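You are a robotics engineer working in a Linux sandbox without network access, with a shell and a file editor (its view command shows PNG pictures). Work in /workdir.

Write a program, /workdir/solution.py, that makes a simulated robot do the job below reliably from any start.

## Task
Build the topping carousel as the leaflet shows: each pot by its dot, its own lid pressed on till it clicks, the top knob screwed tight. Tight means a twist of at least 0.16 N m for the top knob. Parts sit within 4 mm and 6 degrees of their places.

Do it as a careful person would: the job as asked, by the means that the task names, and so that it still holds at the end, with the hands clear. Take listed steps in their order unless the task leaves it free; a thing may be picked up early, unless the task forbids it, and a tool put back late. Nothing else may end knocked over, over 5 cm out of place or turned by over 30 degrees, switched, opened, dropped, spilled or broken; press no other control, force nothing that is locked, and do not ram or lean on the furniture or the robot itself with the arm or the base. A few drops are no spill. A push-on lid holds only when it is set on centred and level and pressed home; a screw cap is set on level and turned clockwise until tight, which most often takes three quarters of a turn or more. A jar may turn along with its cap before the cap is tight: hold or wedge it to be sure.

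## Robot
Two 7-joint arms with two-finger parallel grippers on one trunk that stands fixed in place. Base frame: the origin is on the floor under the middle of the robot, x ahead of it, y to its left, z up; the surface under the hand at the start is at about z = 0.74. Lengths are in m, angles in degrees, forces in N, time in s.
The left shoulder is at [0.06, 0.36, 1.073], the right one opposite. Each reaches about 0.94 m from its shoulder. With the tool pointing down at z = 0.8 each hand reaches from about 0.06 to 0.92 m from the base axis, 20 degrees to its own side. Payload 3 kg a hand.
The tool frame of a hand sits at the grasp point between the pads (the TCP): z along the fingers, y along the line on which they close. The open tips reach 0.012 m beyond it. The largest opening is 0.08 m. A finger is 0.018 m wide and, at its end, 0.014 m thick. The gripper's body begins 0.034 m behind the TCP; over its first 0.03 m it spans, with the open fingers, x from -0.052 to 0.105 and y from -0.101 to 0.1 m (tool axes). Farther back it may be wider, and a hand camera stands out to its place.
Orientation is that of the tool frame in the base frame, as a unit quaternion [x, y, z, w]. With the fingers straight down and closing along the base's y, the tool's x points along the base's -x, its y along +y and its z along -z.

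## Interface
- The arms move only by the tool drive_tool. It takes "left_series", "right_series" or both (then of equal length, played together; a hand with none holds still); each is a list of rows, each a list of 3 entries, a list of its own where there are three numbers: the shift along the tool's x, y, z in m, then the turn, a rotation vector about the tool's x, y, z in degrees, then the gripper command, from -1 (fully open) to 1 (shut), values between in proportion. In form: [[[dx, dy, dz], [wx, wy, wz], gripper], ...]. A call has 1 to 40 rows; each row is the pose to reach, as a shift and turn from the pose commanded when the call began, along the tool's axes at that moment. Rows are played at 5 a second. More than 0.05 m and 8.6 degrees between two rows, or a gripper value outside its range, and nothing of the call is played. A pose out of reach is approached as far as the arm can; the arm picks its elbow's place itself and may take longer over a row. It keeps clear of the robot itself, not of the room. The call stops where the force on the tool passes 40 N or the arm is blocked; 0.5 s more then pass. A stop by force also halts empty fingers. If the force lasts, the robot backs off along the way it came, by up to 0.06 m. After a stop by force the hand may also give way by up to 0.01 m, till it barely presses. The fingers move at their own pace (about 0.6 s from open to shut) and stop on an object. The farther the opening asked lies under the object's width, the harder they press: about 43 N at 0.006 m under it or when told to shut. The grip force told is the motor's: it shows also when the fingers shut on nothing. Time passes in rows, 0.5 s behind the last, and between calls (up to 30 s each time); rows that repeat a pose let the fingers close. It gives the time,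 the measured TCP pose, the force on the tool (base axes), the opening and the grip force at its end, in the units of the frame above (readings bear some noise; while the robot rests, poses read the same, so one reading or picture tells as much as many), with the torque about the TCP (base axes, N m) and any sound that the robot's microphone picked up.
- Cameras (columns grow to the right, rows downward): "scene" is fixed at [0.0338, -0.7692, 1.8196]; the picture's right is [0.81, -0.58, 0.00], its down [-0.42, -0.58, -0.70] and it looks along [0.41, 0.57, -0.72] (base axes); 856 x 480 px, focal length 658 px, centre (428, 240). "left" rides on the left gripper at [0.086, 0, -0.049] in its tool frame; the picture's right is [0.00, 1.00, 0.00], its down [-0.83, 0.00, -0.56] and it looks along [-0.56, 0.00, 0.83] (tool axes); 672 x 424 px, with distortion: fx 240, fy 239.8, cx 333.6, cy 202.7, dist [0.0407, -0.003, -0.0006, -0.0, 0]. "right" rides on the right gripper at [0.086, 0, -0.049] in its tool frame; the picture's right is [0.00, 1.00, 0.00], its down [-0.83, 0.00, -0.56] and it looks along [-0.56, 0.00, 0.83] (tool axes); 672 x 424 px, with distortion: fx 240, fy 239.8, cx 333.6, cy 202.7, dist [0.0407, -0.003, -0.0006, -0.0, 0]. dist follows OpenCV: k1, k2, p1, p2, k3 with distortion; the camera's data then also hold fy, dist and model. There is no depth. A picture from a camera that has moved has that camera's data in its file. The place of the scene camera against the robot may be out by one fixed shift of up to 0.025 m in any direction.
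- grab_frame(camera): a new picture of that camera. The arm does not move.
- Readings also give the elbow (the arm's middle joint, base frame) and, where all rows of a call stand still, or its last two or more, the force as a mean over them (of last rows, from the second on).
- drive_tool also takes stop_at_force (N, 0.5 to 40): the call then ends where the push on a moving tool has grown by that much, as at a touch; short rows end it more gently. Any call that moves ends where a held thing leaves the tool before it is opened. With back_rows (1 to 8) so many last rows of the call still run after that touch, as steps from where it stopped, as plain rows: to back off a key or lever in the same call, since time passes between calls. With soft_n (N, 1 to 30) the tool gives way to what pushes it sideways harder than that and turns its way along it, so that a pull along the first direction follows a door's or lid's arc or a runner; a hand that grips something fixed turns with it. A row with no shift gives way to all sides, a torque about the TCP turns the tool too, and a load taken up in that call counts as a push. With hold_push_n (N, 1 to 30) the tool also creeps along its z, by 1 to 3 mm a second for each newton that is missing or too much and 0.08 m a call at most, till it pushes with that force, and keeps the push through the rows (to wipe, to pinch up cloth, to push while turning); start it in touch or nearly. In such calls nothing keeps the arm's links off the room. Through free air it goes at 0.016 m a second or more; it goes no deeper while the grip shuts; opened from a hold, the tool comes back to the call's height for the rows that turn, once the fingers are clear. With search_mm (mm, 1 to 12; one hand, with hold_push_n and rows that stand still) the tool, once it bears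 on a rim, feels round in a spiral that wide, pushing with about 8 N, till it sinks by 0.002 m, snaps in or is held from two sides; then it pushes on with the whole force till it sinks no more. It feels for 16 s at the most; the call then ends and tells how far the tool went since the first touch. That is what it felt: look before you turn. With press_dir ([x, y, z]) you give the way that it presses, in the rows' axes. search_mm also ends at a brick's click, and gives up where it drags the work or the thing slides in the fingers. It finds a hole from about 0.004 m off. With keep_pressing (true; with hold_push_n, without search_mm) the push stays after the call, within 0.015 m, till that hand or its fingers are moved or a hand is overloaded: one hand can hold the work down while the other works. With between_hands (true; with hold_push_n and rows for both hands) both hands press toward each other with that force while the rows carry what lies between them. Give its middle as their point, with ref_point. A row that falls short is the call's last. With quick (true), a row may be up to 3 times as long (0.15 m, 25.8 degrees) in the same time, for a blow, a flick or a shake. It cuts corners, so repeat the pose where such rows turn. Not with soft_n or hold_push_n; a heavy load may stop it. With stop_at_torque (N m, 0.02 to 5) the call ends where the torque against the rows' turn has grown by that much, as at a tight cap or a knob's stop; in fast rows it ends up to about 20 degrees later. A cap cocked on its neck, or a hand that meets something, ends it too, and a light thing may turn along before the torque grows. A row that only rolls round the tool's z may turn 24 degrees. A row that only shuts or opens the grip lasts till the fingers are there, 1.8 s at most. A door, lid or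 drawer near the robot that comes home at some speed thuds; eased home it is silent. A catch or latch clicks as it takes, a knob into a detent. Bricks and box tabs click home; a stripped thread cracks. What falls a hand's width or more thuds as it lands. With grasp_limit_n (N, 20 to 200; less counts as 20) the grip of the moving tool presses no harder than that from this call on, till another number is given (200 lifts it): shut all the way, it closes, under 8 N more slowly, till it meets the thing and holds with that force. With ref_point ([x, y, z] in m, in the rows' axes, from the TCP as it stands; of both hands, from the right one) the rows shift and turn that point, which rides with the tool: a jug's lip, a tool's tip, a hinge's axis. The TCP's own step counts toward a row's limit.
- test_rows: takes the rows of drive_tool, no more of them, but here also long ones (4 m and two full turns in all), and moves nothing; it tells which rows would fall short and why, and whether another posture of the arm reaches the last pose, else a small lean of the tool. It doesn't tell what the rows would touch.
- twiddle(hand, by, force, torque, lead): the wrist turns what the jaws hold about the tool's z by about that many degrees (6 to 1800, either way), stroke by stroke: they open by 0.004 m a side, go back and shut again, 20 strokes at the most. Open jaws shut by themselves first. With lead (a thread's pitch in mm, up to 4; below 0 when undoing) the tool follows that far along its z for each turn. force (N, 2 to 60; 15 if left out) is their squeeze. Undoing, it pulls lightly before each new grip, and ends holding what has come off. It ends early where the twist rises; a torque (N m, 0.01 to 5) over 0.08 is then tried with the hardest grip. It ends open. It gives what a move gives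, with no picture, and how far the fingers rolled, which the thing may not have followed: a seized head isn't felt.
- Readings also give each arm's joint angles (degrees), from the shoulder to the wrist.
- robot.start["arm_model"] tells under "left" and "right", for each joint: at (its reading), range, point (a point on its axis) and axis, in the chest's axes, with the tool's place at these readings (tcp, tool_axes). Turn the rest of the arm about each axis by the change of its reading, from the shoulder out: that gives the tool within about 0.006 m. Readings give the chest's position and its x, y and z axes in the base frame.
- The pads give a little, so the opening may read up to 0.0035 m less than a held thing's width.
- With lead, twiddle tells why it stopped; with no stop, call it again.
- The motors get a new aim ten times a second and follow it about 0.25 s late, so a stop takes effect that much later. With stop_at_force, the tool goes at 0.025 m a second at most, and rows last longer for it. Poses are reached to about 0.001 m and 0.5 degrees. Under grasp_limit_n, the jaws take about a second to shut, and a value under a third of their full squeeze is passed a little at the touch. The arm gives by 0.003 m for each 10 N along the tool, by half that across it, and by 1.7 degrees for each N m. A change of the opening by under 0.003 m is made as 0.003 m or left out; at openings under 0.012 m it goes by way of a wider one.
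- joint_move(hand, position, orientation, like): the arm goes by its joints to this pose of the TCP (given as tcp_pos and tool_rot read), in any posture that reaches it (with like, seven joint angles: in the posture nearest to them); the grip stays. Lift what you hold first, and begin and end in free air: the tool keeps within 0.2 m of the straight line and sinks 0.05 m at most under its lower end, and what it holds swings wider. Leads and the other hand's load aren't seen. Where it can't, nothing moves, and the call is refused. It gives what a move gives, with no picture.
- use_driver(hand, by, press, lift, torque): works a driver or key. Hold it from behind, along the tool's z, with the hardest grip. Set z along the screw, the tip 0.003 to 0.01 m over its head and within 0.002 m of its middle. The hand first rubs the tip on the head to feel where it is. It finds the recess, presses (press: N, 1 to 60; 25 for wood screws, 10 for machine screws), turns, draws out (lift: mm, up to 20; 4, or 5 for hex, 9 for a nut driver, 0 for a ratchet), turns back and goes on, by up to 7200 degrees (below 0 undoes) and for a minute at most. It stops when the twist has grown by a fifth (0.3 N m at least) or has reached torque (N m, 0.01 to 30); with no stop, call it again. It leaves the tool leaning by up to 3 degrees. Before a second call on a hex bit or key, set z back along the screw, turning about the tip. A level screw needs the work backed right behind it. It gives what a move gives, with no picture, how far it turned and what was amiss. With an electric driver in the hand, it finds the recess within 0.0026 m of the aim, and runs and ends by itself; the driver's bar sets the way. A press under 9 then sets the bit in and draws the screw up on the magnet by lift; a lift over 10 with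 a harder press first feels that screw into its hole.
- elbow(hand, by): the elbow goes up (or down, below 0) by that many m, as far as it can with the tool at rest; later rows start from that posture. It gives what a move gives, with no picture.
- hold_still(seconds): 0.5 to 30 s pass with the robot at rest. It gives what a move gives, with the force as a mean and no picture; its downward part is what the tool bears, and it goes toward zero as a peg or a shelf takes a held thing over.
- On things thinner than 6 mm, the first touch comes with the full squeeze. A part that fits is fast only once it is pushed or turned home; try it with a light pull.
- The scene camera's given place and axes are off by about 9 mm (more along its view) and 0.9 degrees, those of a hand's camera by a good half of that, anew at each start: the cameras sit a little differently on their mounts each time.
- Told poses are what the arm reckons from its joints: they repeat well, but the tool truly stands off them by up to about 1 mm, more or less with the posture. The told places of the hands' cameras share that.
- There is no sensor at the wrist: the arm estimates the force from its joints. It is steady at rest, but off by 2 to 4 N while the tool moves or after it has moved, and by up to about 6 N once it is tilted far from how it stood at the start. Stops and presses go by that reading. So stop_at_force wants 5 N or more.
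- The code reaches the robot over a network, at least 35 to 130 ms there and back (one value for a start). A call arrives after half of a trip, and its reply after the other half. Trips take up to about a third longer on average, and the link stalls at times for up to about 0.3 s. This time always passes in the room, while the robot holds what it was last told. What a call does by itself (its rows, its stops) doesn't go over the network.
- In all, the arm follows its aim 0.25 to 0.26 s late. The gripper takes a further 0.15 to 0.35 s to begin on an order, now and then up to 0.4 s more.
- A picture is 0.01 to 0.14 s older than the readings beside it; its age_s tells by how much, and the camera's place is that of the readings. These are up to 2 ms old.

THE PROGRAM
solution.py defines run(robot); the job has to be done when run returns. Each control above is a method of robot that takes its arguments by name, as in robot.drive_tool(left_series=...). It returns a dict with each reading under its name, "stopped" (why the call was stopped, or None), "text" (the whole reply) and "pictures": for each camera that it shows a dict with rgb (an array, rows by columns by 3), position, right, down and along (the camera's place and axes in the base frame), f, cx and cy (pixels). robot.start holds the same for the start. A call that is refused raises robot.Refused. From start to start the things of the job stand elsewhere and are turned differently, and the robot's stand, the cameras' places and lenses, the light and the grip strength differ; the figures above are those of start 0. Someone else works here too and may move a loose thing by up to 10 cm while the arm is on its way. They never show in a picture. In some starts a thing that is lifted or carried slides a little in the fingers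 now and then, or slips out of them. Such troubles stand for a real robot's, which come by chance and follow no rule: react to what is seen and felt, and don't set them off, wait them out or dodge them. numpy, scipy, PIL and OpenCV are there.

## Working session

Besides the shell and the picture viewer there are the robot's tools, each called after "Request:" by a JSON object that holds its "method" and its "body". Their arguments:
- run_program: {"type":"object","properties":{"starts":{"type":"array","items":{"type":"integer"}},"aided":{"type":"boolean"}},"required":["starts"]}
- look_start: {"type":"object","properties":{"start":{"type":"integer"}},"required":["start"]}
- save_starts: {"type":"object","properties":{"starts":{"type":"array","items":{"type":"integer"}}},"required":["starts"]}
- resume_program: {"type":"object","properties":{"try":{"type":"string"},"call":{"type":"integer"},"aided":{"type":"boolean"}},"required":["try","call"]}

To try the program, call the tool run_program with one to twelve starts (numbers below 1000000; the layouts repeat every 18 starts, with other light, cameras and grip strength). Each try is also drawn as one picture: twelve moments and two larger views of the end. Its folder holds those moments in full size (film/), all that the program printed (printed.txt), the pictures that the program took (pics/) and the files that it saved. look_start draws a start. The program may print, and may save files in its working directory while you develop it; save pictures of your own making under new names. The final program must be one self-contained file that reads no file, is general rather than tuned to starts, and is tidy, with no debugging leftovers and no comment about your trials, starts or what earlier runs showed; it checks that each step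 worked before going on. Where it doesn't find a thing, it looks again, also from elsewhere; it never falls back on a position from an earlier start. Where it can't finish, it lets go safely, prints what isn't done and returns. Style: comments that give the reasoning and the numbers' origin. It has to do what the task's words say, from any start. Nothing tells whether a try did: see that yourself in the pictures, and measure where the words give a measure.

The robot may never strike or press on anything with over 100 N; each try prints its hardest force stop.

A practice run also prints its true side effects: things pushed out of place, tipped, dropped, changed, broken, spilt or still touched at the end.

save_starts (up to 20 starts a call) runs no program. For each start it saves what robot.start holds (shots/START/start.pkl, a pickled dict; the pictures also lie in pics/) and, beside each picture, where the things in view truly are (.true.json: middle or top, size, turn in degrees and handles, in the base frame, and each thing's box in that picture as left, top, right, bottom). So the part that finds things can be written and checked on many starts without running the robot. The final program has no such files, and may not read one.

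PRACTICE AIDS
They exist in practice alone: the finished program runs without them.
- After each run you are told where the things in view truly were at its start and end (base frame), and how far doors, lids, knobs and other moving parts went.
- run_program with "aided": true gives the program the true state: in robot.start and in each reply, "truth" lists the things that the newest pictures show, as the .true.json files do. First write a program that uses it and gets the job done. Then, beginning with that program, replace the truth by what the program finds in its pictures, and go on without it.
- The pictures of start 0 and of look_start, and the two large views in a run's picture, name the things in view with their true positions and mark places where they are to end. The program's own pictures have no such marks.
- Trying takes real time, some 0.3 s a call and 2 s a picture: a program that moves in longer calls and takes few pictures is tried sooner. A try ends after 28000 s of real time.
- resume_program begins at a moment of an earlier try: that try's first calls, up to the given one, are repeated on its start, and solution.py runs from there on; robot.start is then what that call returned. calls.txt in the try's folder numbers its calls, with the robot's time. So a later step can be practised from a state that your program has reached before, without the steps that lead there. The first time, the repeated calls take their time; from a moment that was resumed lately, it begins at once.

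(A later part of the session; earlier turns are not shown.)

```bash
cd /workdir/dev; cat src/30_vision*
```

```text
# ---------------------------------------------------------------------------- the hand

OPEN = 0.08
CLEARANCE = 0.016        # how much wider than a part the fingers open to pass it


def finger_boxes(width):
    """Both fingers as boxes (x, y, z from; x, y, z to): pad, slanted middle and root."""
    one = np.array([(-0.0095, 0, -0.006, 0.0095, 0.0145, 0.012),
                    (-0.0105, 0, -0.014, 0.0105, 0.020, -0.006),
                    (-0.0105, 0.008, -0.034, 0.0105, 0.025, -0.014)])
    one[:, [1, 4]] += width / 2
    return np.vstack([one, one[:, [0, 4, 2, 3, 1, 5]] * [1, -1, 1, 1, -1, 1]])


# Palm, the block opposite the camera, the camera on its stick, and the wrist.
BODY_BOXES = np.array([(-0.032, -0.102, -0.1, 0.032, 0.102, -0.034),
                       (-0.054, -0.045, -0.13, 0.0, 0.045, -0.044),
                       (0.072, -0.026, -0.09, 0.112, 0.026, -0.034),
                       (0.0, -0.02, -0.115, 0.1, 0.02, -0.08),
                       (-0.05, -0.05, -0.27, 0.05, 0.05, -0.1)])


def corners(box):
    return np.array(list(itertools.product(*box.reshape(2, 3).T)))


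def surface(boxes, spacing):
    """Points all over the faces of some boxes."""
    points = []
    for box in boxes:
        lines = [np.linspace(a, b, int((b - a) / spacing) + 2) for a, b in box.reshape(2, 3).T]
        grid = np.stack(np.meshgrid(*lines), -1).reshape(-1, 3)
        points.append(grid[((grid == box[:3]) | (grid == box[3:])).any(1)])
    return np.vstack(points)


# The points lie close enough for the spindle not to slip between them.
BODY = surface(BODY_BOXES, 0.012)
# From the wrist's middle, with y along the sixth joint's axis and z towards the elbow.
FOREARM = surface(np.array([(-0.055, -0.12, -0.04, 0.055, 0.12, 0.2),
                            (-0.06, -0.08, 0.2, 0.06, 0.08, 0.32)]), 0.014)
HALF_BALL = np.array([np.cos(drop) * heading(azimuth) - np.sin(drop) * UP
                      for drop in np.radians([0, 30, 60, 85]) for azimuth in range(0, 360, 30)])


# ---------------------------------------------------------------------------- seeing

# Hue (degrees), least saturation and least brightness of each colour after white balance.
# The ranges take in both a pot and its filling.
HUES = {"red": (-12, 11, 0.55, 0.2), "orange": (17, 35, 0.66, 0.5),
        "yellow": (41, 58, 0.55, 0.5), "green": (66, 150, 0.35, 0.12),
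        "purple": (-105, -24, 0.27, 0.2), "brass": (30, 52, 0.55, 0.25),
        "wood": (27, 42, 0.42, 0.35)}
TABLE_TINT = np.array([1.12, 1.0, 0.82])       # the table's colour when marble shows neutral


class Camera:
    """What is learnt about a hand camera: its true seat on the mount and its tint."""

    def __init__(self, picture, tcp, tool):
        eye, axes = self.told(picture)
        self.eye_in_tool, self.axes_in_tool = (eye - tcp) @ tool, tool.T @ axes
        self.forget()

    def forget(self):
        self.shift, self.turn, self.gain = np.zeros(3), np.eye(3), np.ones(3)
        self.doubt = 0.01                      # how far the seat may still be off

    def balance(self, views):
        """Set the white balance from the strip of table in front of the trays."""
        floor = Floor(views)
        strip = (floor.x > 0.3) & (floor.x < 0.48) & (abs(floor.y - 0.15) < 0.45)
        laid = [floor.seen(view, view.image, TABLE_Z) for view in views]
        colour = np.median(np.vstack([image[strip & (weight > 0.5)] for image, weight in laid]), 0)
        self.gain = TABLE_TINT / (colour / colour[1])
        for view in views:
            view.refresh()

    @staticmethod
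    def told(picture):
        axes = np.column_stack([picture["right"], picture["down"], picture["along"]])
        return np.array(picture["position"], float), Rotation.from_matrix(axes).as_matrix()


class View:
    """A picture with the camera's place and the pose of the hand that took it."""

    def __init__(self, picture, camera, width):
        self.camera, self.width = camera, width
        self.told_eye, self.told_axes = camera.told(picture)
        self.tool = self.told_axes @ camera.axes_in_tool.T
        self.tcp = self.told_eye - self.tool @ camera.eye_in_tool
        self.focal = np.array([picture["f"], picture.get("fy", picture["f"])])
        self.centre = np.array([picture["cx"], picture["cy"]])
        self.lens = np.array(picture.get("dist", np.zeros(5)), float)
        self.image = cv2.GaussianBlur(picture["rgb"].astype(np.float32), (0, 0), 0.7)
        self.tensor = None
        self.refresh()

    def refresh(self):
        """Take over the camera's latest calibration."""
        self.eye = self.told_eye + self.told_axes @ self.camera.shift
        self.axes = self.told_axes @ self.camera.turn
        self.paints = {}
        # The fingers, and the palm's rounded edge as it shows at the picture's border.
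        self.hand = (np.vstack([finger_boxes(self.width), (-0.03, -0.1, -0.04, 0.012, 0.1, -0.034)])
                     + self.camera.doubt * np.array([-1, -1, -1, 1, 1, 1]))
        self.free = np.ones(self.image.shape[:2], np.uint8)
        for box in self.hand:
            outline = self.project(self.tcp + corners(box) @ self.tool.T)
            cv2.fillConvexPoly(self.free, cv2.convexHull(outline.round().astype(np.int32)), 0)

    def project(self, points):
        local = (points - self.eye) @ self.axes
        depth = np.maximum(local[..., 2], 1e-3)
        x, y = np.clip(local[..., 0] / depth, -3, 3), np.clip(local[..., 1] / depth, -3, 3)
        k1, k2, p1, p2, k3 = self.lens
        r2 = x * x + y * y
        bounded = np.minimum(r2, 4)            # the lens formula folds back far outside the frame
        scale = 1 + bounded * (k1 + bounded * (k2 + bounded * k3))
        return np.stack([x * scale + 2 * p1 * x * y + p2 * (r2 + 2 * x * x),
                         y * scale + 2 * p2 * x * y + p1 * (r2 + 2 * y * y)],
                        -1) * self.focal + self.centre

    @staticmethod
    def sample(image, pixels, mode=cv2.INTER_LINEAR):
        grid = pixels.reshape(pixels.shape[0], -1, 2).astype(np.float32)
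        values = cv2.remap(image, grid, None, mode)
        return values.reshape(pixels.shape[:-1] + image.shape[2:])

    def sees(self, points):
        """Which points lie in the frame and not behind the hand."""
        pixels = self.project(points)
        framed = ((pixels > 4) & (pixels < np.array(self.free.shape[::-1]) - 5)).all(1)
        eye, ray = (self.eye - self.tcp) @ self.tool, (points - self.eye) @ self.tool
        walls = (self.hand.reshape(-1, 2, 3) - eye) / (ray[:, None, None] + 1e-12)
        enters, leaves = walls.min(2).max(2), walls.max(2).min(2)
        return framed & ~((enters < np.minimum(leaves, 1)) & (leaves > 0)).any(1)

    def paint(self, colour):
        """How well each pixel matches a named colour, from 0 to 1."""
        if not self.paints:
            balanced = self.image * self.camera.gain.astype(np.float32)
            hue, saturation, value = cv2.split(cv2.cvtColor(balanced, cv2.COLOR_RGB2HSV))
            # The cameras set their exposure themselves: brightness counts against the picture's.
            self.paints["hsv"] = wrap(hue), saturation, value / np.median(value[::4, ::4])
        if colour not in self.paints:
            hue, saturation, value = self.paints["hsv"]
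            if colour == "black":              # 0.2 to 0.35 on the black parts, 0.3 to 0.45 on a tray
                match = ramp(value, 0.55, 0.2) * ramp(saturation, 0.6, 0.4)
            elif colour == "white":
                match = ramp(saturation, 0.22, 0.13) * ramp(value, 0.6, 0.9)
            else:
                low, high, strong, bright = HUES[colour]
                match = (ramp(hue, low - 6, low) * ramp(hue, high + 6, high)
                         * ramp(saturation, strong - 0.12, strong) * ramp(value, bright / 2, bright))
            self.paints[colour] = match.astype(np.float32)
        return self.paints[colour]

    def normals(self, points, tangents):
        pixels = self.project(points)
        along = self.project(points + 1e-4 * tangents) - pixels
        along /= np.linalg.norm(along, axis=1)[:, None] + 1e-12
        return pixels, along, along[:, ::-1] * [1, -1]

    def find_edges(self, points, tangents, reach):
        """For each model point, how many pixels away the nearest clear edge runs."""
        pixels, along, normal = self.normals(points, tangents)
        steps = np.arange(-reach - 1, reach + 1.01, 0.5)
        probes = (pixels[:, None, None] + normal[:, None, None] * steps[:, None, None]
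                  + along[:, None, None] * np.array([[-1.2], [0], [1.2]]))
        colours = self.sample(self.image, probes, cv2.INTER_CUBIC).mean(2)
        slope = np.linalg.norm(colours[:, 2:] - colours[:, :-2], axis=2)
        before, here, after, steps = slope[:, :-2], slope[:, 1:-1], slope[:, 2:], steps[2:-2]
        merit = np.where((here >= before) & (here >= after), here, 0) * np.exp(-(steps / reach) ** 2)
        best = np.arange(len(points)), merit.argmax(1)
        bend = np.minimum(before[best] - 2 * here[best] + after[best], -1e-6)
        offset = steps[best[1]] + np.clip(0.25 * (before[best] - after[best]) / bend, -0.5, 0.5)
        # The grain of these cameras makes slopes of about 2 grey levels a pixel.
        return offset, normal, ramp(here[best], 2, 7) * (merit[best] > 0)

    def edge_match(self, points, tangents, shifts):
        """How well the picture's edges run along the model's, summed, at each shift."""
        if self.tensor is None:
            soft = cv2.GaussianBlur(self.image, (0, 0), 0.7)
            gx, gy = (cv2.Sobel(soft, cv2.CV_32F, *order, scale=0.125) for order in ((1, 0), (0, 1)))
            tensor = np.stack([(gx * gx - gy * gy).sum(2), 2 * (gx * gy).sum(2)], -1)
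            self.tensor = tensor / ((gx * gx + gy * gy).sum(2) + 5 ** 2)[..., None]
        normal = self.normals(points, tangents)[2]
        doubled = np.c_[normal[:, 0] ** 2 - normal[:, 1] ** 2, 2 * normal.prod(1)]
        return (self.sample(self.tensor, self.project(points + shifts[:, None])) * doubled).sum((1, 2))


def adjust(views, things, slack, others=(), reaches=(4, 2.5, 1.5, 1.5), camera=None, yaw=0):
    """Move things until their outlines lie on the edges of the pictures.

    slack says how far they are expected to be off: along and about x, y and z, with these
    axes turned by yaw. If a camera is named, its seat on the mount is fitted as well.
    """
    spread = np.r_[slack[:3], np.radians(slack[3:])] + 1e-7
    frame = np.kron(np.eye(2), about_z(yaw))
    seat = np.diag([0.008 ** -2] * 3 + [np.radians(1) ** -2] * 3)   # as the description gives it
    stiffness = block_diag(*[frame @ np.diag(spread ** -2) @ frame.T] * len(things),
                           *[seat] * bool(camera))
    moved = np.zeros(len(stiffness))
    for reach in reaches:
        blocks = []
        for view, (index, thing) in itertools.product(views, enumerate(things)):
            points, tangents = thing.outline(view, others)
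            if len(points) < 8:
                continue
            offset, normal, weight = view.find_edges(points, tangents, reach)
            probes = view.project(points[:, None] + 1e-5 * np.vstack([np.zeros(3), np.eye(3)]))
            pull = np.einsum("nij,nj->ni", probes[:, 1:] - probes[:, :1], normal) / 1e-5
            slopes, columns = np.c_[pull, np.cross(points - thing.pos, pull)], 6 * index + np.arange(6)
            if camera:
                slopes = np.c_[slopes, -pull @ view.told_axes,
                               -np.cross(points - view.eye, pull) @ view.axes]
                columns = np.r_[columns, len(moved) - 6 + np.arange(6)]
            blocks.append((columns, slopes, offset, weight))
        step = np.zeros(len(moved))
        for _ in range(6):                     # reweighting lets stray edges drop out
            system, load = stiffness.copy(), -stiffness @ moved
            for columns, slopes, offset, weight in blocks:
                miss = (offset - slopes @ step[columns]) / (0.4 * reach)
                weighted = slopes.T * weight / (1 + miss ** 2) ** 2
                system[np.ix_(columns, columns)] += weighted @ slopes
                load[columns] += weighted @ offset
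            step = np.linalg.solve(system, load)
        moved += step
        for thing, change in zip(things, step.reshape(-1, 6)):
            thing.pos = thing.pos + change[:3]
            thing.rot = Rotation.from_rotvec(change[3:]).as_matrix() @ thing.rot
        if camera:
            camera.shift = camera.shift + step[-6:-3]
            camera.turn = camera.turn @ Rotation.from_rotvec(step[-3:]).as_matrix()
            for view in views:
                view.refresh()


def align(views, thing, span, others=(), turns=(0,), lifts=(0,), step=0.002):
    """Put a thing where, within span, its outline best meets edges, and tell how well it does."""
    line = np.arange(-span, span + 1e-6, step)
    shifts = np.array(list(itertools.product(line, line, lifts)))
    start, best = thing.rot, (-np.inf, np.zeros(3), thing.rot)
    for turn in turns:
        thing.rot = about_z(turn) @ start
        total, count = np.zeros(len(shifts)), 0
        for view in views:
            points, tangents = thing.outline(view, others)
            if len(points) >= 8:
                every = 1 + len(points) // 160
                total += view.edge_match(points[::every], tangents[::every], shifts)
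                count += len(points[::every])
        # Where the pictures can't decide, the present estimate wins.
        score = (total / (count + 10) - 0.03 * np.linalg.norm(shifts, axis=1) / span
                 - 0.001 * abs(turn))
        if score.max() > best[0]:
            best = score.max(), shifts[score.argmax()], thing.rot
    thing.pos, thing.rot = thing.pos + best[1], best[2]
    return best[0]


def evidence(views, thing, others=(), ballast=15):
    """How well a thing's edges and its colour show where it is thought to be (each 0 to 1).

    A few points alone prove nothing, so some more, the ballast, count as missed.
    """
    edges, colours = [0.0, ballast], [0.0, 3.0]
    discs = np.vstack([circle(radius * part, z)[::2, :3] for radius, z in thing.shape.core
                       for part in (0.55, 0.9)])
    for view in views:
        points, tangents = thing.outline(view, others)
        if len(points) >= 8:
            match = view.edge_match(points, tangents, np.zeros((1, 3)))
            edges = np.add(edges, [match[0], len(points)])
        points = thing.to_base(discs)
        points = points[view.sees(points) & thing.in_the_open(points, view, others)]
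        if len(points):
            match = view.sample(view.paint(thing.colour), view.project(points))
            colours = np.add(colours, [match.sum(), len(match)])
    return edges[0] / edges[1], colours[0] / colours[1]


class Floor:
    """Pictures laid onto a grid over the part of the table that the arms can reach."""

    STEP = 0.004

    def __init__(self, views):
        self.views, self.pixels = views, {}
        self.x, self.y = np.meshgrid(np.arange(0.2, 1.06, self.STEP),
                                     np.arange(-0.75, 1.1, self.STEP), indexing="ij")
        self.points = np.stack([self.x, self.y], -1)

    def seen(self, view, image, z):
        """A picture laid onto the level z, and where it has anything to tell."""
        if (view, z) not in self.pixels:
            pixels = view.project(np.stack([self.x, self.y, z + 0 * self.x], -1))
            # Flatter than some 35 degrees, things hide one another too much.
            steep = ramp(np.hypot(self.x - view.eye[0], self.y - view.eye[1]) / (view.eye[2] - z), 1.5, 0.8)
            weight = view.sample(view.free, pixels) * steep
            self.pixels[view, z] = pixels.astype(np.float32), weight.astype(np.float32)
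        pixels, weight = self.pixels[view, z]
        return view.sample(image, pixels), weight

    def mean(self, images, z):
        maps = [self.seen(view, image, z) for view, image in zip(self.views, images)]
        return sum(m * weight for m, weight in maps) / (sum(weight for _, weight in maps) + 0.1)

    def smooth(self, values, radius, half_length=0.0, yaw=0.0):
        """The mean over a disc, or over a bar with round ends."""
        line = np.arange(-int((radius + half_length) / self.STEP), 1) * self.STEP
        x, y = np.meshgrid(*[np.r_[line, -line[-2::-1]]] * 2, indexing="ij")
        along, across = np.tensordot(about_z(-yaw)[:2, :2], [x, y], 1)
        kernel = np.hypot(np.maximum(abs(along) - half_length, 0), across) <= radius
        return cv2.filter2D(values, -1, (kernel / kernel.sum()).astype(np.float32))

    def near(self, place, radius):
        return np.hypot(self.x - place[0], self.y - place[1]) < radius

    def peaks(self, scores, count):
        """The best places, 0.03 m apart, in a stack of score maps, each with its map's number."""
        score, found = np.max(scores, 0), []
        while len(found) < count and score.max() > 0.05:
            best = np.unravel_index(score.argmax(), score.shape)
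            found.append((self.points[best], np.argmax([layer[best] for layer in scores])))
            score[self.near(self.points[best], 0.03)] = 0
        return found

    def standing(self, thing, allowed):
        """Places and yaws where the views show the thing's colour through its whole
        height, and not all round it."""
        paints = [view.paint(thing.colour) for view in self.views]
        cuts = [(radius, self.mean(paints, TABLE_Z + TRAY_FLOOR / 2 + z)) for radius, z in thing.shape.core]
        half_length, yaws = (TIER_WELL, range(0, 180, 15)) if thing.kind == "tier" else (0, [0])
        scores = []
        for yaw in yaws:
            inside = [self.smooth(cut, radius, half_length, yaw) for radius, cut in cuts]
            round_about = self.smooth(cuts[-1][1], cuts[-1][0] + 0.025, half_length, yaw)
            scores.append(allowed * ((np.mean(inside, 0) + np.min(inside, 0)) / 2 - 0.7 * round_about))
        return [(place, yaws[layer]) for place, layer in self.peaks(scores, 8)]

    def blobs(self, thing, others, heights):
        """Places, not far above the given heights, where the views agree on a patch of the
        thing's colour that no other thing accounts for."""
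        paints = [view.paint(thing.colour).copy() for view in self.views]
        for (view, paint), other in itertools.product(zip(self.views, paints), others):
            for piece in other.shape.pieces * (other.colour == thing.colour):
                outline = view.project(other.to_base(piece)).round().astype(np.int32)
                cv2.fillConvexPoly(paint, cv2.convexHull(outline), 0)
        radius, support = 0.8 * thing.shape.core[0][0], cv2.dilate(heights, np.ones((13, 13)))
        levels, scores = np.arange(TABLE_Z + 0.012, SPINDLE_TIP + 0.02, 0.01), []
        for z in levels:
            cut = self.mean(paints, z)
            scores.append((self.smooth(cut, radius) - 0.7 * self.smooth(cut, radius + 0.03))
                          * (z > heights) * (z < support + 0.04))
        return [at_height(place, levels[layer]) for place, layer in self.peaks(scores, 3)]


class Relief:
    """A map of heights in cells of 2 mm, to keep the hands clear of things."""

    STEP, CORNER, SIZE = 0.002, np.array([0.1, -0.9]), (560, 1100)

    def __init__(self, heights):
        self.heights = np.full(self.SIZE, heights, np.float32)

    @classmethod
    def cells(cls, points):
        return np.clip(((points[..., :2] - cls.CORNER) / cls.STEP).round().astype(np.int32),
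                       0, np.subtract(cls.SIZE, 1))

    def at(self, points):
        return self.heights[tuple(np.moveaxis(self.cells(points), -1, 0))]

    def draw(self, points, z):
        """Set the height under a convex body."""
        cv2.fillConvexPoly(self.heights, cv2.convexHull(np.int32(self.cells(points)[:, ::-1])), float(z))

    def widened(self, margin):
        size = 2 * round(margin / self.STEP) + 1
        return Relief(cv2.dilate(self.heights, cv2.getStructuringElement(cv2.MORPH_ELLIPSE, (size, size))))
```

```bash
cd /workdir/dev; cat src/40_arm*
```

```text
# ---------------------------------------------------------------------------- moving

# Where a hand waits while the other one works, and its yaw there.
PARKING = {"left": (np.array([0.33, 0.47, 1.15]), 0), "right": (np.array([0.33, -0.55, 1.15]), -20)}


class Chain:
    """An arm's joints, to judge poses before the arm is sent there."""

    def __init__(self, model, chest):
        self.at, self.range = np.radians(model["at"]), np.array(model["range"], float)
        self.points = np.array(model["point"]) + chest
        self.axes = np.array(model["axis"]) / np.linalg.norm(model["axis"], axis=1)[:, None]
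        self.cross = np.cross(np.eye(3), self.axes[:, None])
        self.tcp = np.array(model["tcp"]) + chest
        self.tool = Rotation.from_matrix(np.transpose(model["tool_axes"])).as_matrix()
        self.shoulder, self.sense = self.points[0], -np.sign(self.axes[0, 2])

    def forward(self, angles):
        turn, shift = np.tile(np.eye(3), (len(angles), 1, 1)), np.zeros((len(angles), 3))
        points, axes = [], []
        for point, axis, cross, angle in zip(self.points, self.axes, self.cross, (angles - self.at).T):
            points.append(turn @ point + shift)
            axes.append(turn @ axis)
            angle = angle[:, None, None]
            turn = turn @ (np.eye(3) + np.sin(angle) * cross + (1 - np.cos(angle)) * (cross @ cross))
            shift = points[-1] - turn @ point
        return turn @ self.tcp + shift, turn @ self.tool, np.stack(points, 1), np.stack(axes, 1)

    def solve(self, tcps, yaws, tools):
        """How strained the arm is at each pose (infinite if out of reach), and its joints'
        angles there, with the elbow straight up."""
        azimuth = np.arctan2(*(tcps - self.shoulder).T[1::-1])
        angles = np.tile(np.radians([0, 30, 0, 110, 0, 50, 0]), (len(tcps), 1))
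        angles[:, 0], angles[:, 6] = -self.sense * azimuth, self.sense * (np.radians(yaws) - azimuth)
        for damping in [1e-3] * 7 + [3e-5] * 7:
            tcp, tool, points, axes = self.forward(angles)
            # A radian counts as 0.2 m, the length of hand and wrist.
            twist = Rotation.from_matrix(tools @ tool.transpose(0, 2, 1)).as_rotvec()
            error = np.c_[tcps - tcp, 0.2 * twist]
            slopes = np.concatenate([np.cross(axes, tcp[:, None] - points), 0.2 * axes], 2)
            slopes[:, 2] = 0
            normal = slopes.transpose(0, 2, 1) @ slopes + damping * np.eye(6)
            change = (slopes @ np.linalg.solve(normal, error[..., None]))[..., 0]
            angles += change / np.maximum(1, abs(change).max(1) / 0.4)[:, None]
            angles[:, 3] = np.maximum(angles[:, 3], np.radians(28))
        angles = np.degrees(angles)
        # The controller stops stretching 27 degrees short of the elbow's end. Elsewhere it may
        # pick a slightly different posture, so strain begins well before a joint's end.
        spare = np.minimum(angles - self.range[:, 0] - [8, 8, 0, 28, 8, 8, 8], self.range[:, 1] - angles - 8)
        strain = (np.maximum([37, 27, 0, 28, 37, 32, 39] - spare, 0) ** 2).sum(1) / 25 ** 2
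        feasible = (np.linalg.norm(error, axis=1) < 0.002) & (spare > 0).all(1)
        return np.where(feasible, strain, np.inf), angles


class Arm:
    """One arm. Rows count from the pose last commanded, which no reply tells, so it is
    tracked here as the aim."""

    def __init__(self, robot, side):
        self.robot, self.side = robot, side
        self.chain = Chain(robot.start["arm_model"][side], np.array(robot.start["chest position"]))
        self.heard, self.parked = "", False
        # The other arm's shoulder and the middle of its parked hand.
        self.neighbour = np.array([self.chain.shoulder * [1, -1, 1],
                                   PARKING["right" if side == "left" else "left"][0] + 0.08 * UP])
        # The thing in the fingers: its place and axes in the tool frame, and the opening on it.
        self.held = self.hold = self.span = None
        self.read(robot.start)
        self.aim, self.aim_tool, self.opening = self.tcp, self.tool, OPEN
        picture = robot.start["pictures"].get(side) or self.picture()
        self.camera = Camera(picture, self.tcp, self.tool)

    def read(self, reply):
        self.tcp = np.array(reply[f"{self.side}_tcp_pos"])
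        self.tool = Rotation.from_quat(reply[f"{self.side}_tool_rot"]).as_matrix()
        self.width = reply[f"{self.side}_width"]
        self.force = np.array(reply[f"{self.side}_contact_force"])
        self.joints = reply[f"{self.side}_joint angles"]
        self.heard += str(reply.get("heard") or "")
        if self.held:
            self.held.pos = self.tcp + self.tool @ self.hold[0]
            self.held.rot = self.tool @ self.hold[1]

    def take(self, thing):
        """From now on the thing rides with the tool, as it lies now."""
        self.held, self.span = thing, self.width
        self.hold = (thing.pos - self.tcp) @ self.tool, self.tool.T @ thing.rot

    def load(self):
        """Points on the held thing, in the tool frame."""
        return self.hold[0] + self.held.shape.skin @ self.hold[1].T if self.held else np.zeros((0, 3))

    def tcp_for(self, place, tool=None):
        """Where the TCP has to be to put the held thing's underside at this place."""
        return place - (self.aim_tool if tool is None else tool) @ self.hold[0]

    def picture(self):
        return self.robot.grab_frame(camera=self.side)["pictures"][self.side]

    def look(self):
        return View(self.picture(), self.camera, self.width)

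    def angles(self):
        """Yaw and pitch of the aim. The yaw counts on past 180 as the last joint does."""
        rough = bearing(self.aim - self.chain.shoulder) + self.chain.sense * self.joints[6]
        yaw = rough + wrap(bearing(self.aim_tool[:, 1]) - 90 - rough)
        return yaw, np.degrees(np.arcsin(self.aim_tool[:, 2] @ heading(yaw)))

    def order(self, control, **arguments):
        try:
            reply = getattr(self.robot, control)(**arguments)
        except self.robot.Refused as refusal:
            raise Trouble(f"the robot refused: {refusal}") from refusal
        self.read(reply)
        return reply

    def move(self, place=None, yaw=None, pitch=None, opening=None, step=0.045, rest=0, via=(), **options):
        """Go in straight lines, then stay for some rows. True if a touch ended the move."""
        start = np.array([*self.aim, *self.angles()])
        goal = start.copy()
        for part, value in ((slice(3), place), (3, yaw), (4, pitch)):
            goal[part] = start[part] if value is None else value
        self.opening = self.opening if opening is None else opening
        self.parked = False
        poses = []
        for a, b in itertools.pairwise([start, *via, goal]):
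            # A row may turn 8.6 degrees; 7 leaves room to take out a small sideways lean.
            count = int(max(np.linalg.norm((b - a)[:3]) / step, np.linalg.norm((b - a)[3:]) / 7)) + 1
            poses.extend(np.linspace(a, b, count + 1)[1:])
        poses = np.array(poses + [goal] * rest)
        while len(poses):
            # A call takes 40 rows, and its turns have to stay under half a turn.
            count = (np.linalg.norm(poses[:40, 3:] - poses[0, 3:], axis=1) < 150).sum()
            if self.play(poses[:count], options):
                return True
            poses = poses[count:]
        return False

    def play(self, poses, options):
        origin, tools = self.aim, tool_rotation(poses[:, 3], poses[:, 4])
        turns = Rotation.from_matrix(self.aim_tool.T @ tools).as_rotvec(degrees=True)
        grip = float(np.clip(1 - 2 * self.opening / OPEN, -1, 1))
        rows = [[shift.tolist(), turn.tolist(), grip]
                for shift, turn in zip((poses[:, :3] - origin) @ self.aim_tool, turns)]
        reply = self.order("drive_tool", **{f"{self.side}_series": rows}, **options)
        note(self, reply, poses[-1], options)  # DBG
        stopped = reply["stopped"]
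        short = "out of reach" in reply["text"] and np.linalg.norm(self.tcp - poses[-1, :3]) > 0.003
        self.aim, self.aim_tool = poses[-1, :3], tools[-1]
        if stopped and "row's line" in stopped:
            along = (self.aim - origin) / (np.linalg.norm(self.aim - origin) + 1e-9)
            self.aim = origin + along * (along @ (self.tcp - origin))
        elif stopped or short or "search_mm" in options:
            self.aim, self.aim_tool = self.tcp, self.tool
        else:
            self.follow_reading()
        if self.held and self.width < self.span - 0.006:
            self.held.doubted, self.held = True, None
            raise Trouble("it slipped out of the fingers")
        if short:
            raise Trouble("a pose was out of reach")
        if stopped and not options:
            raise Trouble(stopped)
        return bool(stopped)

    def straighten(self, place, yaw):
        """Go there by the joints and end with the elbow up. Under rows it wanders round, and
        near the shoulder it can flip over, until a joint is at its end."""
        tool = tool_rotation([yaw], [0])
        angles = self.chain.solve(np.array([place]), [yaw], tool)[1][0]
        self.order("joint_move", hand=self.side, position=list(place), like=angles.tolist(),
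                   orientation=Rotation.from_matrix(tool[0]).as_quat().tolist())
        self.aim, self.aim_tool = np.array(place), tool[0]
        self.follow_reading()
        note("straighten", self.side, self.joints)  # DBG

    def follow_reading(self):
        """The tool scatters by 0.5 mm about the commanded pose, so a reading corrects the aim
        only in part, unless they differ by much more, as they do after a push."""
        gap = self.tcp - self.aim
        turn = Rotation.from_matrix(self.tool @ self.aim_tool.T).as_rotvec()
        self.aim = self.aim + gap * (1 if np.linalg.norm(gap) > 0.003 else 0.15)
        turn *= 1 if np.linalg.norm(turn) > np.radians(2) else 0.15
        self.aim_tool = Rotation.from_rotvec(turn).as_matrix() @ self.aim_tool

    def lower(self, z, step=0.0015, force=6):
        """Lower the held thing's underside to z, or till it touches. Contacts are stiff
        (3.3 N a mm) and a stop comes 0.3 s late, hence the short steps."""
        return self.move(self.tcp_for(at_height(self.aim + self.aim_tool @ self.hold[0], z)),
                         step=step, stop_at_force=force)

    def rise(self, by):
        self.move(self.aim + by * UP, step=0.025, rest=1)

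    def twiddle(self, degrees, torque):
        """Turn the knob along its M8 thread (1.25 mm a turn). True if that torque ended it."""
        reply = self.order("twiddle", hand=self.side, by=degrees, force=20, torque=torque,
                           lead=1.25 * np.sign(degrees))
        self.aim, self.aim_tool, self.opening = self.tcp, self.tool, self.width
        note("twiddle", self.tcp, self.width, reply.get("fingers rolled"), reply["stopped"], reply.get("heard"), reply[f"{self.side}_torque"], reply["text"][-200:].split("strokes")[-1].replace("\n", "|"))  # DBG
        return "torque" in str(reply["stopped"])

    def let_go(self):
        """Open no wider than it takes: the neighbours are close."""
        self.held = None
        self.move(opening=self.span + CLEARANCE, rest=2)

    def body(self, poses, width):
        """For poses (x, y, z, yaw, pitch): the strain, and points all over hand, load and forearm."""
        tools = tool_rotation(poses[:, 3], poses[:, 4])
        strain, angles = self.chain.solve(poses[:, :3], poses[:, 3], tools)
        joints, axes = self.chain.forward(np.radians(angles))[2:]
        own = np.vstack([surface(finger_boxes(width), 0.006), BODY, self.load()])
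        back = axes[:, 4] * self.chain.sense
        wrist = np.stack([np.cross(axes[:, 5], back), axes[:, 5], back], 1)
        points = np.hstack([poses[:, None, :3] + own @ tools.transpose(0, 2, 1),
                            joints[:, 4:5] + FOREARM @ wrist, joints[:, 3:4] + 0.08 * HALF_BALL])
        # Shoulder and hand are each about 0.1 m in radius, and the controller keeps a gap to them.
        near = np.linalg.norm(points[:, ::7, None] - self.neighbour, axis=3).min((1, 2))
        return strain + 8 * ramp(near, 0.2, 0.13), points
```

```bash
cd /workdir/dev; cat src/50_table*
```

```text
# ---------------------------------------------------------------------------- the table

LEAFLET_HEIGHT, LEAFLET_LEAN = 0.27, 0.52      # it goes back 0.52 m for each m up
YAW_STEP = 10                                  # grips are chosen among yaws this far apart
BERTH = 0.014                                  # a gap this wide counts as wholly safe


class Table:
    """The parts, and the room that there is between them."""

    def __init__(self):
        kinds = [("foot", "white"), ("ring", "black"), ("turntable", "wood"), ("spacer", "black"),
                 ("tier", "wood"), ("knob", "brass"), ("bottle", "green"), ("bottle", "red"),
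                 *itertools.product(("pot", "lid"), DOTS)]
        self.things = [Thing(kind, colour) for kind, colour in kinds]
        self["foot"].done = True               # it stays where it stands
        self.ground = Relief(TABLE_Z)          # the table and the trays' floors
        self.rims, self.leaflet = Relief(0), Relief(0)
        self.right_end, self.left_end, self.far_end = -2.0, 2.0, 2.0
        self.first_yaw = None

    def __getitem__(self, name):
        return next(thing for thing in self.things if thing.name == name)

    def known(self):
        return [thing for thing in self.things if thing.pos is not None]

    def level(self, place):
        return float(self.ground.at(place))

    def footing(self, points):
        """How low the fingers may go."""
        return np.maximum(self.ground.at(points), self.rims.at(points)) + 0.0015

    def rest(self, thing):
        """A fit scatters by 1 mm in height, but nothing reaches into the ground."""
        thing.pos = thing.pos + max(0, self.level(thing.pos) - thing.bottom) * UP

    def base(self):
        """The part of the carousel that shows best where it stands and how it is turned."""
        return self["turntable" if self["turntable"].done else "foot"]

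    def is_due(self, thing):
        return all(self[name].done for name in ORDER[:ORDER.index(thing.name)])

    def seat(self, thing):
        """The part that a thing goes onto, the thing's place there, and the height of the
        rim or tip that it has to get past."""
        if thing.kind == "pot":
            guide = self["turntable"]
            well = WELL_CIRCLE * heading(60 * DOTS.index(thing.colour))
            return guide, guide.to_base(well + 0.0045 * UP), guide.pos[2] + 0.014
        if thing.kind == "lid":
            guide = self[f"{thing.colour} pot"]
            return guide, guide.pos + 0.0323 * UP, guide.top
        if thing.kind == "bottle":
            # The leaflet has the red bottle over the orange pot, the green one over the red pot.
            guide = self["tier"]
            side = np.sign(guide.rot[:, 0] @ self["turntable"].rot[:, 0])
            side *= 1 if thing.colour == "red" else -1
            return guide, guide.to_base([side * TIER_WELL, 0, 0.003]), guide.pos[2] + 0.014
        guide = self["tier"] if thing.kind == "knob" else self.base()
        return guide, at_height(guide.pos, TABLE_Z + STACK[thing.kind]), SPINDLE_TIP

    def turn_due(self, thing):
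        """By how much a thing has to be turned on its way, and after what angle that repeats."""
        if thing.kind == "tier":               # it lies along the line from orange to red
            return self["turntable"].yaw - thing.yaw, 180
        if thing.kind == "turntable":          # it lay as the leaflet draws it
            return self.first_yaw - thing.yaw, 360
        return 0, YAW_STEP

    def seated(self, thing):
        """Whether a thing is home. Its seat holds it to 1 mm; one that has missed it stands
        0.01 m higher, or leans."""
        off = thing.pos - self.seat(thing)[1]
        turn = wrap(*self.turn_due(thing)) if thing.kind == "tier" else 0
        note("SEATED", thing.name, (off * 1000).round(1), "tilt %.1f turn %.1f" % (thing.tilt, turn))  # DBG
        return abs(off).max() < 0.005 and thing.tilt < 6 and abs(turn) < 4

    def settle(self, thing):
        thing.pos, thing.rot = at_height(thing.pos, self.seat(thing)[1][2]), about_z(thing.yaw)
        thing.done = True

    # ------------------------------------------------------------------------ room to move

    def read_room(self, views):
        """Find the table's ends, the trays and the leaflet."""
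        floor = Floor(views)
        laid = [floor.seen(view, np.log(view.image * view.camera.gain + 1), TABLE_Z) for view in views]

        # The table's grain runs along y and stripes it every 0.02 m; walls and floor have none.
        grain = np.zeros(floor.x.shape, np.float32)
        for shade, weight in laid:
            fine, coarse = (cv2.GaussianBlur(np.float32(shade.mean(2)), (0, 0), sigmaX=2, sigmaY=blur)
                            for blur in (0.6, 2.0))
            whole = cv2.erode(np.float32(weight > 0.5), np.ones((9, 9)))
            grain = np.maximum(grain, cv2.medianBlur(abs(fine - coarse), 5) * whole)
        grained = floor.smooth(np.float32(grain > 0.007), 0.012) > 0.5
        across = grained[(floor.x[:, 0] > 0.3) & (floor.x[:, 0] < 0.65)].mean(0) > 0.6
        self.right_end, self.left_end = np.percentile(floor.y[0, across], [0, 100])
        top = self.inland(floor.points) > 0

        # The logarithm of blue over red is about -0.3 to -0.7 on the table, above 0 on a tray.
        cool = (sum((shade[..., 2] - shade[..., 0]) * weight for shade, weight in laid)
                - 0.1) / (sum(weight for _, weight in laid) + 0.1)
        back = self["turntable"].pos[0] + 0.215            # the turntable lies on a tray
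        slate = (cool > -0.12) & top & (floor.x < back) & ~floor.near(self["foot"].pos, 0.11)
        trays = [cv2.minAreaRect(patch) for patch in self.patches(floor, slate, 0.012)]
        trays = [tray for tray in trays if min(tray[1]) > 0.25]    # both are about 0.32 m square
        for middle, size, angle in trays:
            # A rim is 0.005 m wide, and its place is known to 0.003 m.
            for relief, more, z in ((self.ground, 0, TABLE_Z + TRAY_FLOOR),
                                    (self.rims, 0.006, TABLE_Z + TRAY_RIM), (self.rims, -0.016, 0)):
                relief.draw(cv2.boxPoints((middle, np.add(size, more), angle)), z)

        # The leaflet stands behind the trays, 0.2 to 0.4 cooler than the table beside it.
        back = max((cv2.boxPoints(tray)[:, 0].max() for tray in trays), default=back)
        paper = (cool > np.median(cool[:, across], 1)[:, None] + 0.16) & (floor.x > back) & top
        self.far_end = floor.x.max()
        for patch in self.patches(floor, paper, 0.02):
            front = np.percentile(patch[:, 0], 1)
            sides = np.percentile(patch[patch[:, 0] < front + 0.03, 1], [0, 100]) + [-0.01, 0.01]
            self.far_end = front + LEAFLET_LEAN * LEAFLET_HEIGHT + 0.02
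            for rise in np.arange(0, LEAFLET_HEIGHT, 0.01):
                strip = itertools.product((front + LEAFLET_LEAN * rise, self.far_end), sides)
                self.leaflet.draw(np.array(list(strip)), TABLE_Z + rise + 0.01)
            note("leaflet", front, sides)  # DBG
        note("room", self.right_end, self.left_end, self.far_end, [np.round(tray[0] + tray[1], 3) for tray in trays])  # DBG

    @staticmethod
    def patches(floor, mask, least_area):
        joined = cv2.morphologyEx(np.uint8(mask), cv2.MORPH_CLOSE, np.ones((5, 5)))
        count, labels = cv2.connectedComponents(joined)
        patches = [np.float32(floor.points[labels == i]) for i in range(1, count)]
        return [patch for patch in patches if len(patch) * floor.STEP ** 2 > least_area]

    def inland(self, points):
        """How far places lie from the table's nearest end; its front is at x = 0.25 or nearer."""
        x, y = points[..., 0], points[..., 1]
        return np.min([x - 0.25, self.far_end - x, y - self.right_end, self.left_end - y], 0)

    def off_walls(self, points):
        """The least gap of each set of points to the walls beyond the left and the far end."""
        return np.minimum(self.left_end + 0.015 - points[..., 1], self.far_end - points[..., 0]).min(-1)

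    def relief(self, skip=()):
        """The heights of all that stands on the ground."""
        relief, skip = Relief(self.leaflet.heights), [thing.name for thing in skip if thing]
        pieces = [thing.to_base(piece) for thing in self.known() if thing.name not in skip
                  for piece in thing.shape.pieces]
        for piece in sorted(pieces, key=lambda piece: piece[:, 2].max()):
            relief.draw(piece, piece[:, 2].max())
        return relief

    def judge(self, arm, poses, width, skip=()):
        """For poses (x, y, z, yaw, pitch): the arm's strain, and the least gap to anything on
        the way down to them."""
        strain, points = arm.body(poses, width)
        z, relief, gaps = points[..., 2], self.relief(skip), np.zeros(len(poses))
        clear = np.isfinite(strain) & (z > self.footing(points)).all(1)
        for margin in (0.002, 0.004, 0.006, 0.01, BERTH):
            if clear.any():
                clear[clear] = (z[clear] > relief.widened(margin).at(points[clear]) + margin).all(1)
                gaps[clear] = margin
        return strain, np.minimum(gaps, self.off_walls(points))

    def free_spots(self, thing, wish, away_from=()):
        """Flat places with room for the thing and the fingers, those near the wish first."""
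        bare = np.uint8(self.relief([thing]).heights + self.rims.heights == 0)
        room = Relief(Relief.STEP * cv2.distanceTransform(bare, cv2.DIST_L2, 5))
        spots = np.array(list(itertools.product(np.arange(0.3, 1, 0.02), np.arange(-0.7, 1, 0.02))))
        room = np.minimum(room.at(spots), self.inland(spots) - 0.02) - thing.shape.radius
        cost = np.where(room > 0.01, np.linalg.norm(spots - wish, axis=1) - 3 * np.minimum(room, 0.08), np.inf)
        for place in away_from:
            cost[np.linalg.norm(spots - place[:2], axis=1) < 0.11 + thing.shape.height] = np.inf
        found = []
        while len(found) < 10 and np.isfinite(cost).any():
            spot = spots[cost.argmin()]
            found.append(at_height(spot, self.level(spot)))
            cost[np.linalg.norm(spots - spot, axis=1) < 0.07] = np.inf
        return found

    # ------------------------------------------------------------------------ following things

    def slack(self, thing):
        """How far a thing may be off, along and about x, y and z."""
        spin = 5 * (thing.kind in FLAT)
        if thing.done or thing.tilt < 0.01 and abs(thing.pos[2] - self.level(thing.pos)) < 0.005:
            return 0.004, 0.004, 0.0015, 0, 0, spin
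        return 0.004, 0.004, 0.003, 4, 4, 4

    def confirm(self, views, thing, span, slack=None, turns=(0,), lifts=(0,)):
        """Fit a thing that should be about where it was last known. False if it is not there."""
        before = thing.pos, thing.rot
        align(views, thing, span, self.known(), turns, lifts, step=max(0.0015, span / 25))
        adjust(views, [thing], slack or self.slack(thing), self.known())
        edges, colour = evidence(views, thing, self.known())
        note("confirm", thing.name, thing.pos, ((thing.pos - before[0]) * 1000).round(1), "yaw %.1f tilt %.1f e %.2f c %.2f" % (thing.yaw, thing.tilt, edges, colour))  # DBG
        if edges > (0.22 if colour > 0.3 else 0.4):     # colours fade in the hand's shadow
            thing.doubted = False
            return True
        thing.pos, thing.rot = before
        return False

    def confirm_base(self, views):
        """Follow the carousel: its turntable spins at a touch, and the whole may be moved."""
        base = self.base()
        pos, rot = base.pos, base.rot
        spins = base.kind == "turntable"
        slack = (0.004, 0.004, 0, 0, 0, 5 * spins)
        for span, turns in ((0.005, range(-6, 7, 2)), (0.11, range(-30, 30, 4))):
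            if self.confirm(views, base, span, slack, turns if spins else (0,)):
                break
        else:
            return False
        if spins:
            self.read_dots(views)
        self["foot"].doubted = False
        turn = base.rot @ rot.T
        for thing in self.known():
            if thing.done and thing is not base:
                thing.pos, thing.rot = base.pos + turn @ (thing.pos - pos), turn @ thing.rot
        return True

    def watch(self, view, skip=()):
        """Mark loose things that lie in plain view and yet show neither edges nor colour there."""
        for thing in self.known():
            loose = not thing.done or thing.kind in ("pot", "bottle")
            steep = apart(view.eye, thing.pos) < 1.5 * (view.eye[2] - thing.top)
            if loose and steep and thing not in skip and thing.in_plain_view(view, self.known()):
                if max(evidence([view], thing, self.known())) < 0.22:
                    note("doubt", thing.name, evidence([view], thing, self.known()))  # DBG
                    thing.doubted = True

    def search(self, views, things):
        """Find things that stand upright on the ground, anywhere that the views show."""
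        floor, trials = Floor(views), []
        for thing in things:
            thing.pos = None
        allowed = (self.inland(floor.points) > 0) & (self.relief().at(floor.points) < TABLE_Z + 0.01)
        for thing in things:
            for place, yaw in floor.standing(thing, allowed):
                trial = thing.put(at_height(place, self.level(place)), about_z(yaw))
                near = [view for view in views if apart(view.eye, place) < 1.2 * (view.eye[2] - TABLE_Z)]
                turns = {"tier": range(-9, 10, 3), "turntable": range(0, 60, 4)}.get(thing.kind, [0])
                align(near, trial, 0.018, self.known(), turns, step=0.003)
                align(near, trial, 0.002, self.known(), step=0.001)
                edges, colour = evidence(near, trial, self.known())
                note("  trial", thing.name, trial.pos, "e %.2f c %.2f" % (edges, colour))  # DBG
                if edges > 0.22 and colour > 0.3:
                    trials.append((edges * np.sqrt(colour), thing, trial, near))
        for _, thing, trial, near in sorted(trials, key=lambda entry: -entry[0]):
            clash = any(apart(other.pos, trial.pos) < 0.8 * (other.shape.profile[0, 0] + trial.shape.profile[0, 0])
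                        for other in self.known())
            if thing.pos is None and not clash:
                thing.pos, thing.rot, thing.doubted = trial.pos, trial.rot, False
                adjust(near, [thing], self.slack(thing), self.known(), reaches=(2.5, 1.5))
                if thing.kind == "turntable":
                    self.read_dots(near)
                note("found", thing.name, thing.pos, thing.yaw, _)  # DBG

    def search_fallen(self, views, thing):
        """Find a thing that may stand, lie or lean on anything, or have dropped into its seat."""
        self.search(views, [thing])
        upright = thing.put(thing.pos, thing.rot)
        trials = [upright] if thing.pos is not None else []
        thing.pos, others = None, [other for other in self.known() if other is not thing]
        floor, flat = Floor(views), thing.kind in FLAT
        spins = {"tier": range(0, 180, 15), "turntable": range(0, 60, 15)}.get(thing.kind, [0])
        # Ring and spacer are alike at both ends; the two wide parts don't turn over.
        tilts = range(0, 46 if flat else 91 if thing.kind in ("ring", "spacer") else 181, 15)
        turns = [Rotation.from_rotvec(tilt * heading(azimuth), degrees=True).as_matrix() @ about_z(spin)
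                 for tilt in tilts for spin in spins for azimuth
                 in np.linspace(0, 360, max(1, round(24 * np.sin(np.radians(tilt)))), endpoint=False)]
        heights = np.maximum(self.relief().at(floor.points), self.ground.at(floor.points))
        heights[self.inland(floor.points) < 0] = np.inf
        middle = 0.007 if flat else thing.shape.height / 2
        starts = [[thing.put(place - middle * turn[:, 2], turn) for turn in turns]
                  for place in floor.blobs(thing, others, heights)]
        if self.is_due(thing):
            starts.append([thing.put(self.seat(thing)[1], about_z(spin)) for spin in spins])
        for poses in starts:
            near = sorted(views, key=lambda view: np.linalg.norm(view.eye - poses[0].pos))[:4]
            scores = [align(near, pose, 0.012, others, lifts=np.arange(-0.012, 0.013, 0.004), step=0.003)
                      for pose in poses]
            for index in np.argsort(scores)[-8:]:
                adjust(near, [poses[index]], (0.01, 0.01, 0.01, 15, 15, 15), others, (5, 4, 3, 2, 1.5, 1.5))
                trials.append(poses[index])

        # Heavy ballast favours the pose that explains the most edges, such as those inside a lid.
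        # A free fit always does a little better than one held upright, which gets a head start.
        best = 0.0
        for trial in trials:
            near = sorted(views, key=lambda view: np.linalg.norm(view.eye - trial.pos))[:4]
            edges, colour = evidence(near, trial, others)
            merit = evidence(near, trial, others, ballast=40 * len(near))[0] * np.sqrt(colour)
            merit *= 1.1 if trial is upright else 1
            note("  trial", thing.name, trial.pos, "tilt %.0f e %.2f c %.2f m %.3f" % (trial.tilt, edges, colour, merit))  # DBG
            if edges > 0.22 and colour > 0.25 and trial.bottom > TABLE_Z - 0.004 and merit > best:
                thing.pos, thing.rot, best = trial.pos, trial.rot, merit
        if thing.pos is None:
            return
        if thing.tilt > 90 and thing.kind in ("ring", "spacer"):
            thing.pos, thing.rot = thing.to_base(thing.shape.height * UP), thing.rot * [1, -1, -1]
        if thing.tilt < 4 and abs(thing.pos[2] - self.level(thing.pos)) < 0.004:
            thing.rot = about_z(thing.yaw)
        if thing.kind == "turntable":
            self.read_dots(views)
        note("fallen", thing.name, thing.pos, thing.rot[:, 2], "tilt %.0f m %.3f" % (thing.tilt, best))  # DBG

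    def read_dots(self, views):
        """The turntable's outline repeats every 60 degrees; the dots' colours tell its yaw."""
        turntable = self["turntable"]
        dots = turntable.to_base([DOT_CIRCLE * heading(60 * i) + 0.014 * UP for i in range(6)])
        votes = np.zeros((6, 6))
        for view in views:
            shown = view.sees(dots) & turntable.in_the_open(dots, view, self.known())
            votes += [view.sample(view.paint(colour), view.project(dots)) * shown for colour in DOTS]
        scores = [np.trace(np.roll(votes, -steps, 1)) for steps in range(6)]
        note("dots", np.round(scores, 1))  # DBG
        if max(scores) > scores[0] + 1:
            turntable.rot = turntable.rot @ about_z(60 * np.argmax(scores))
```

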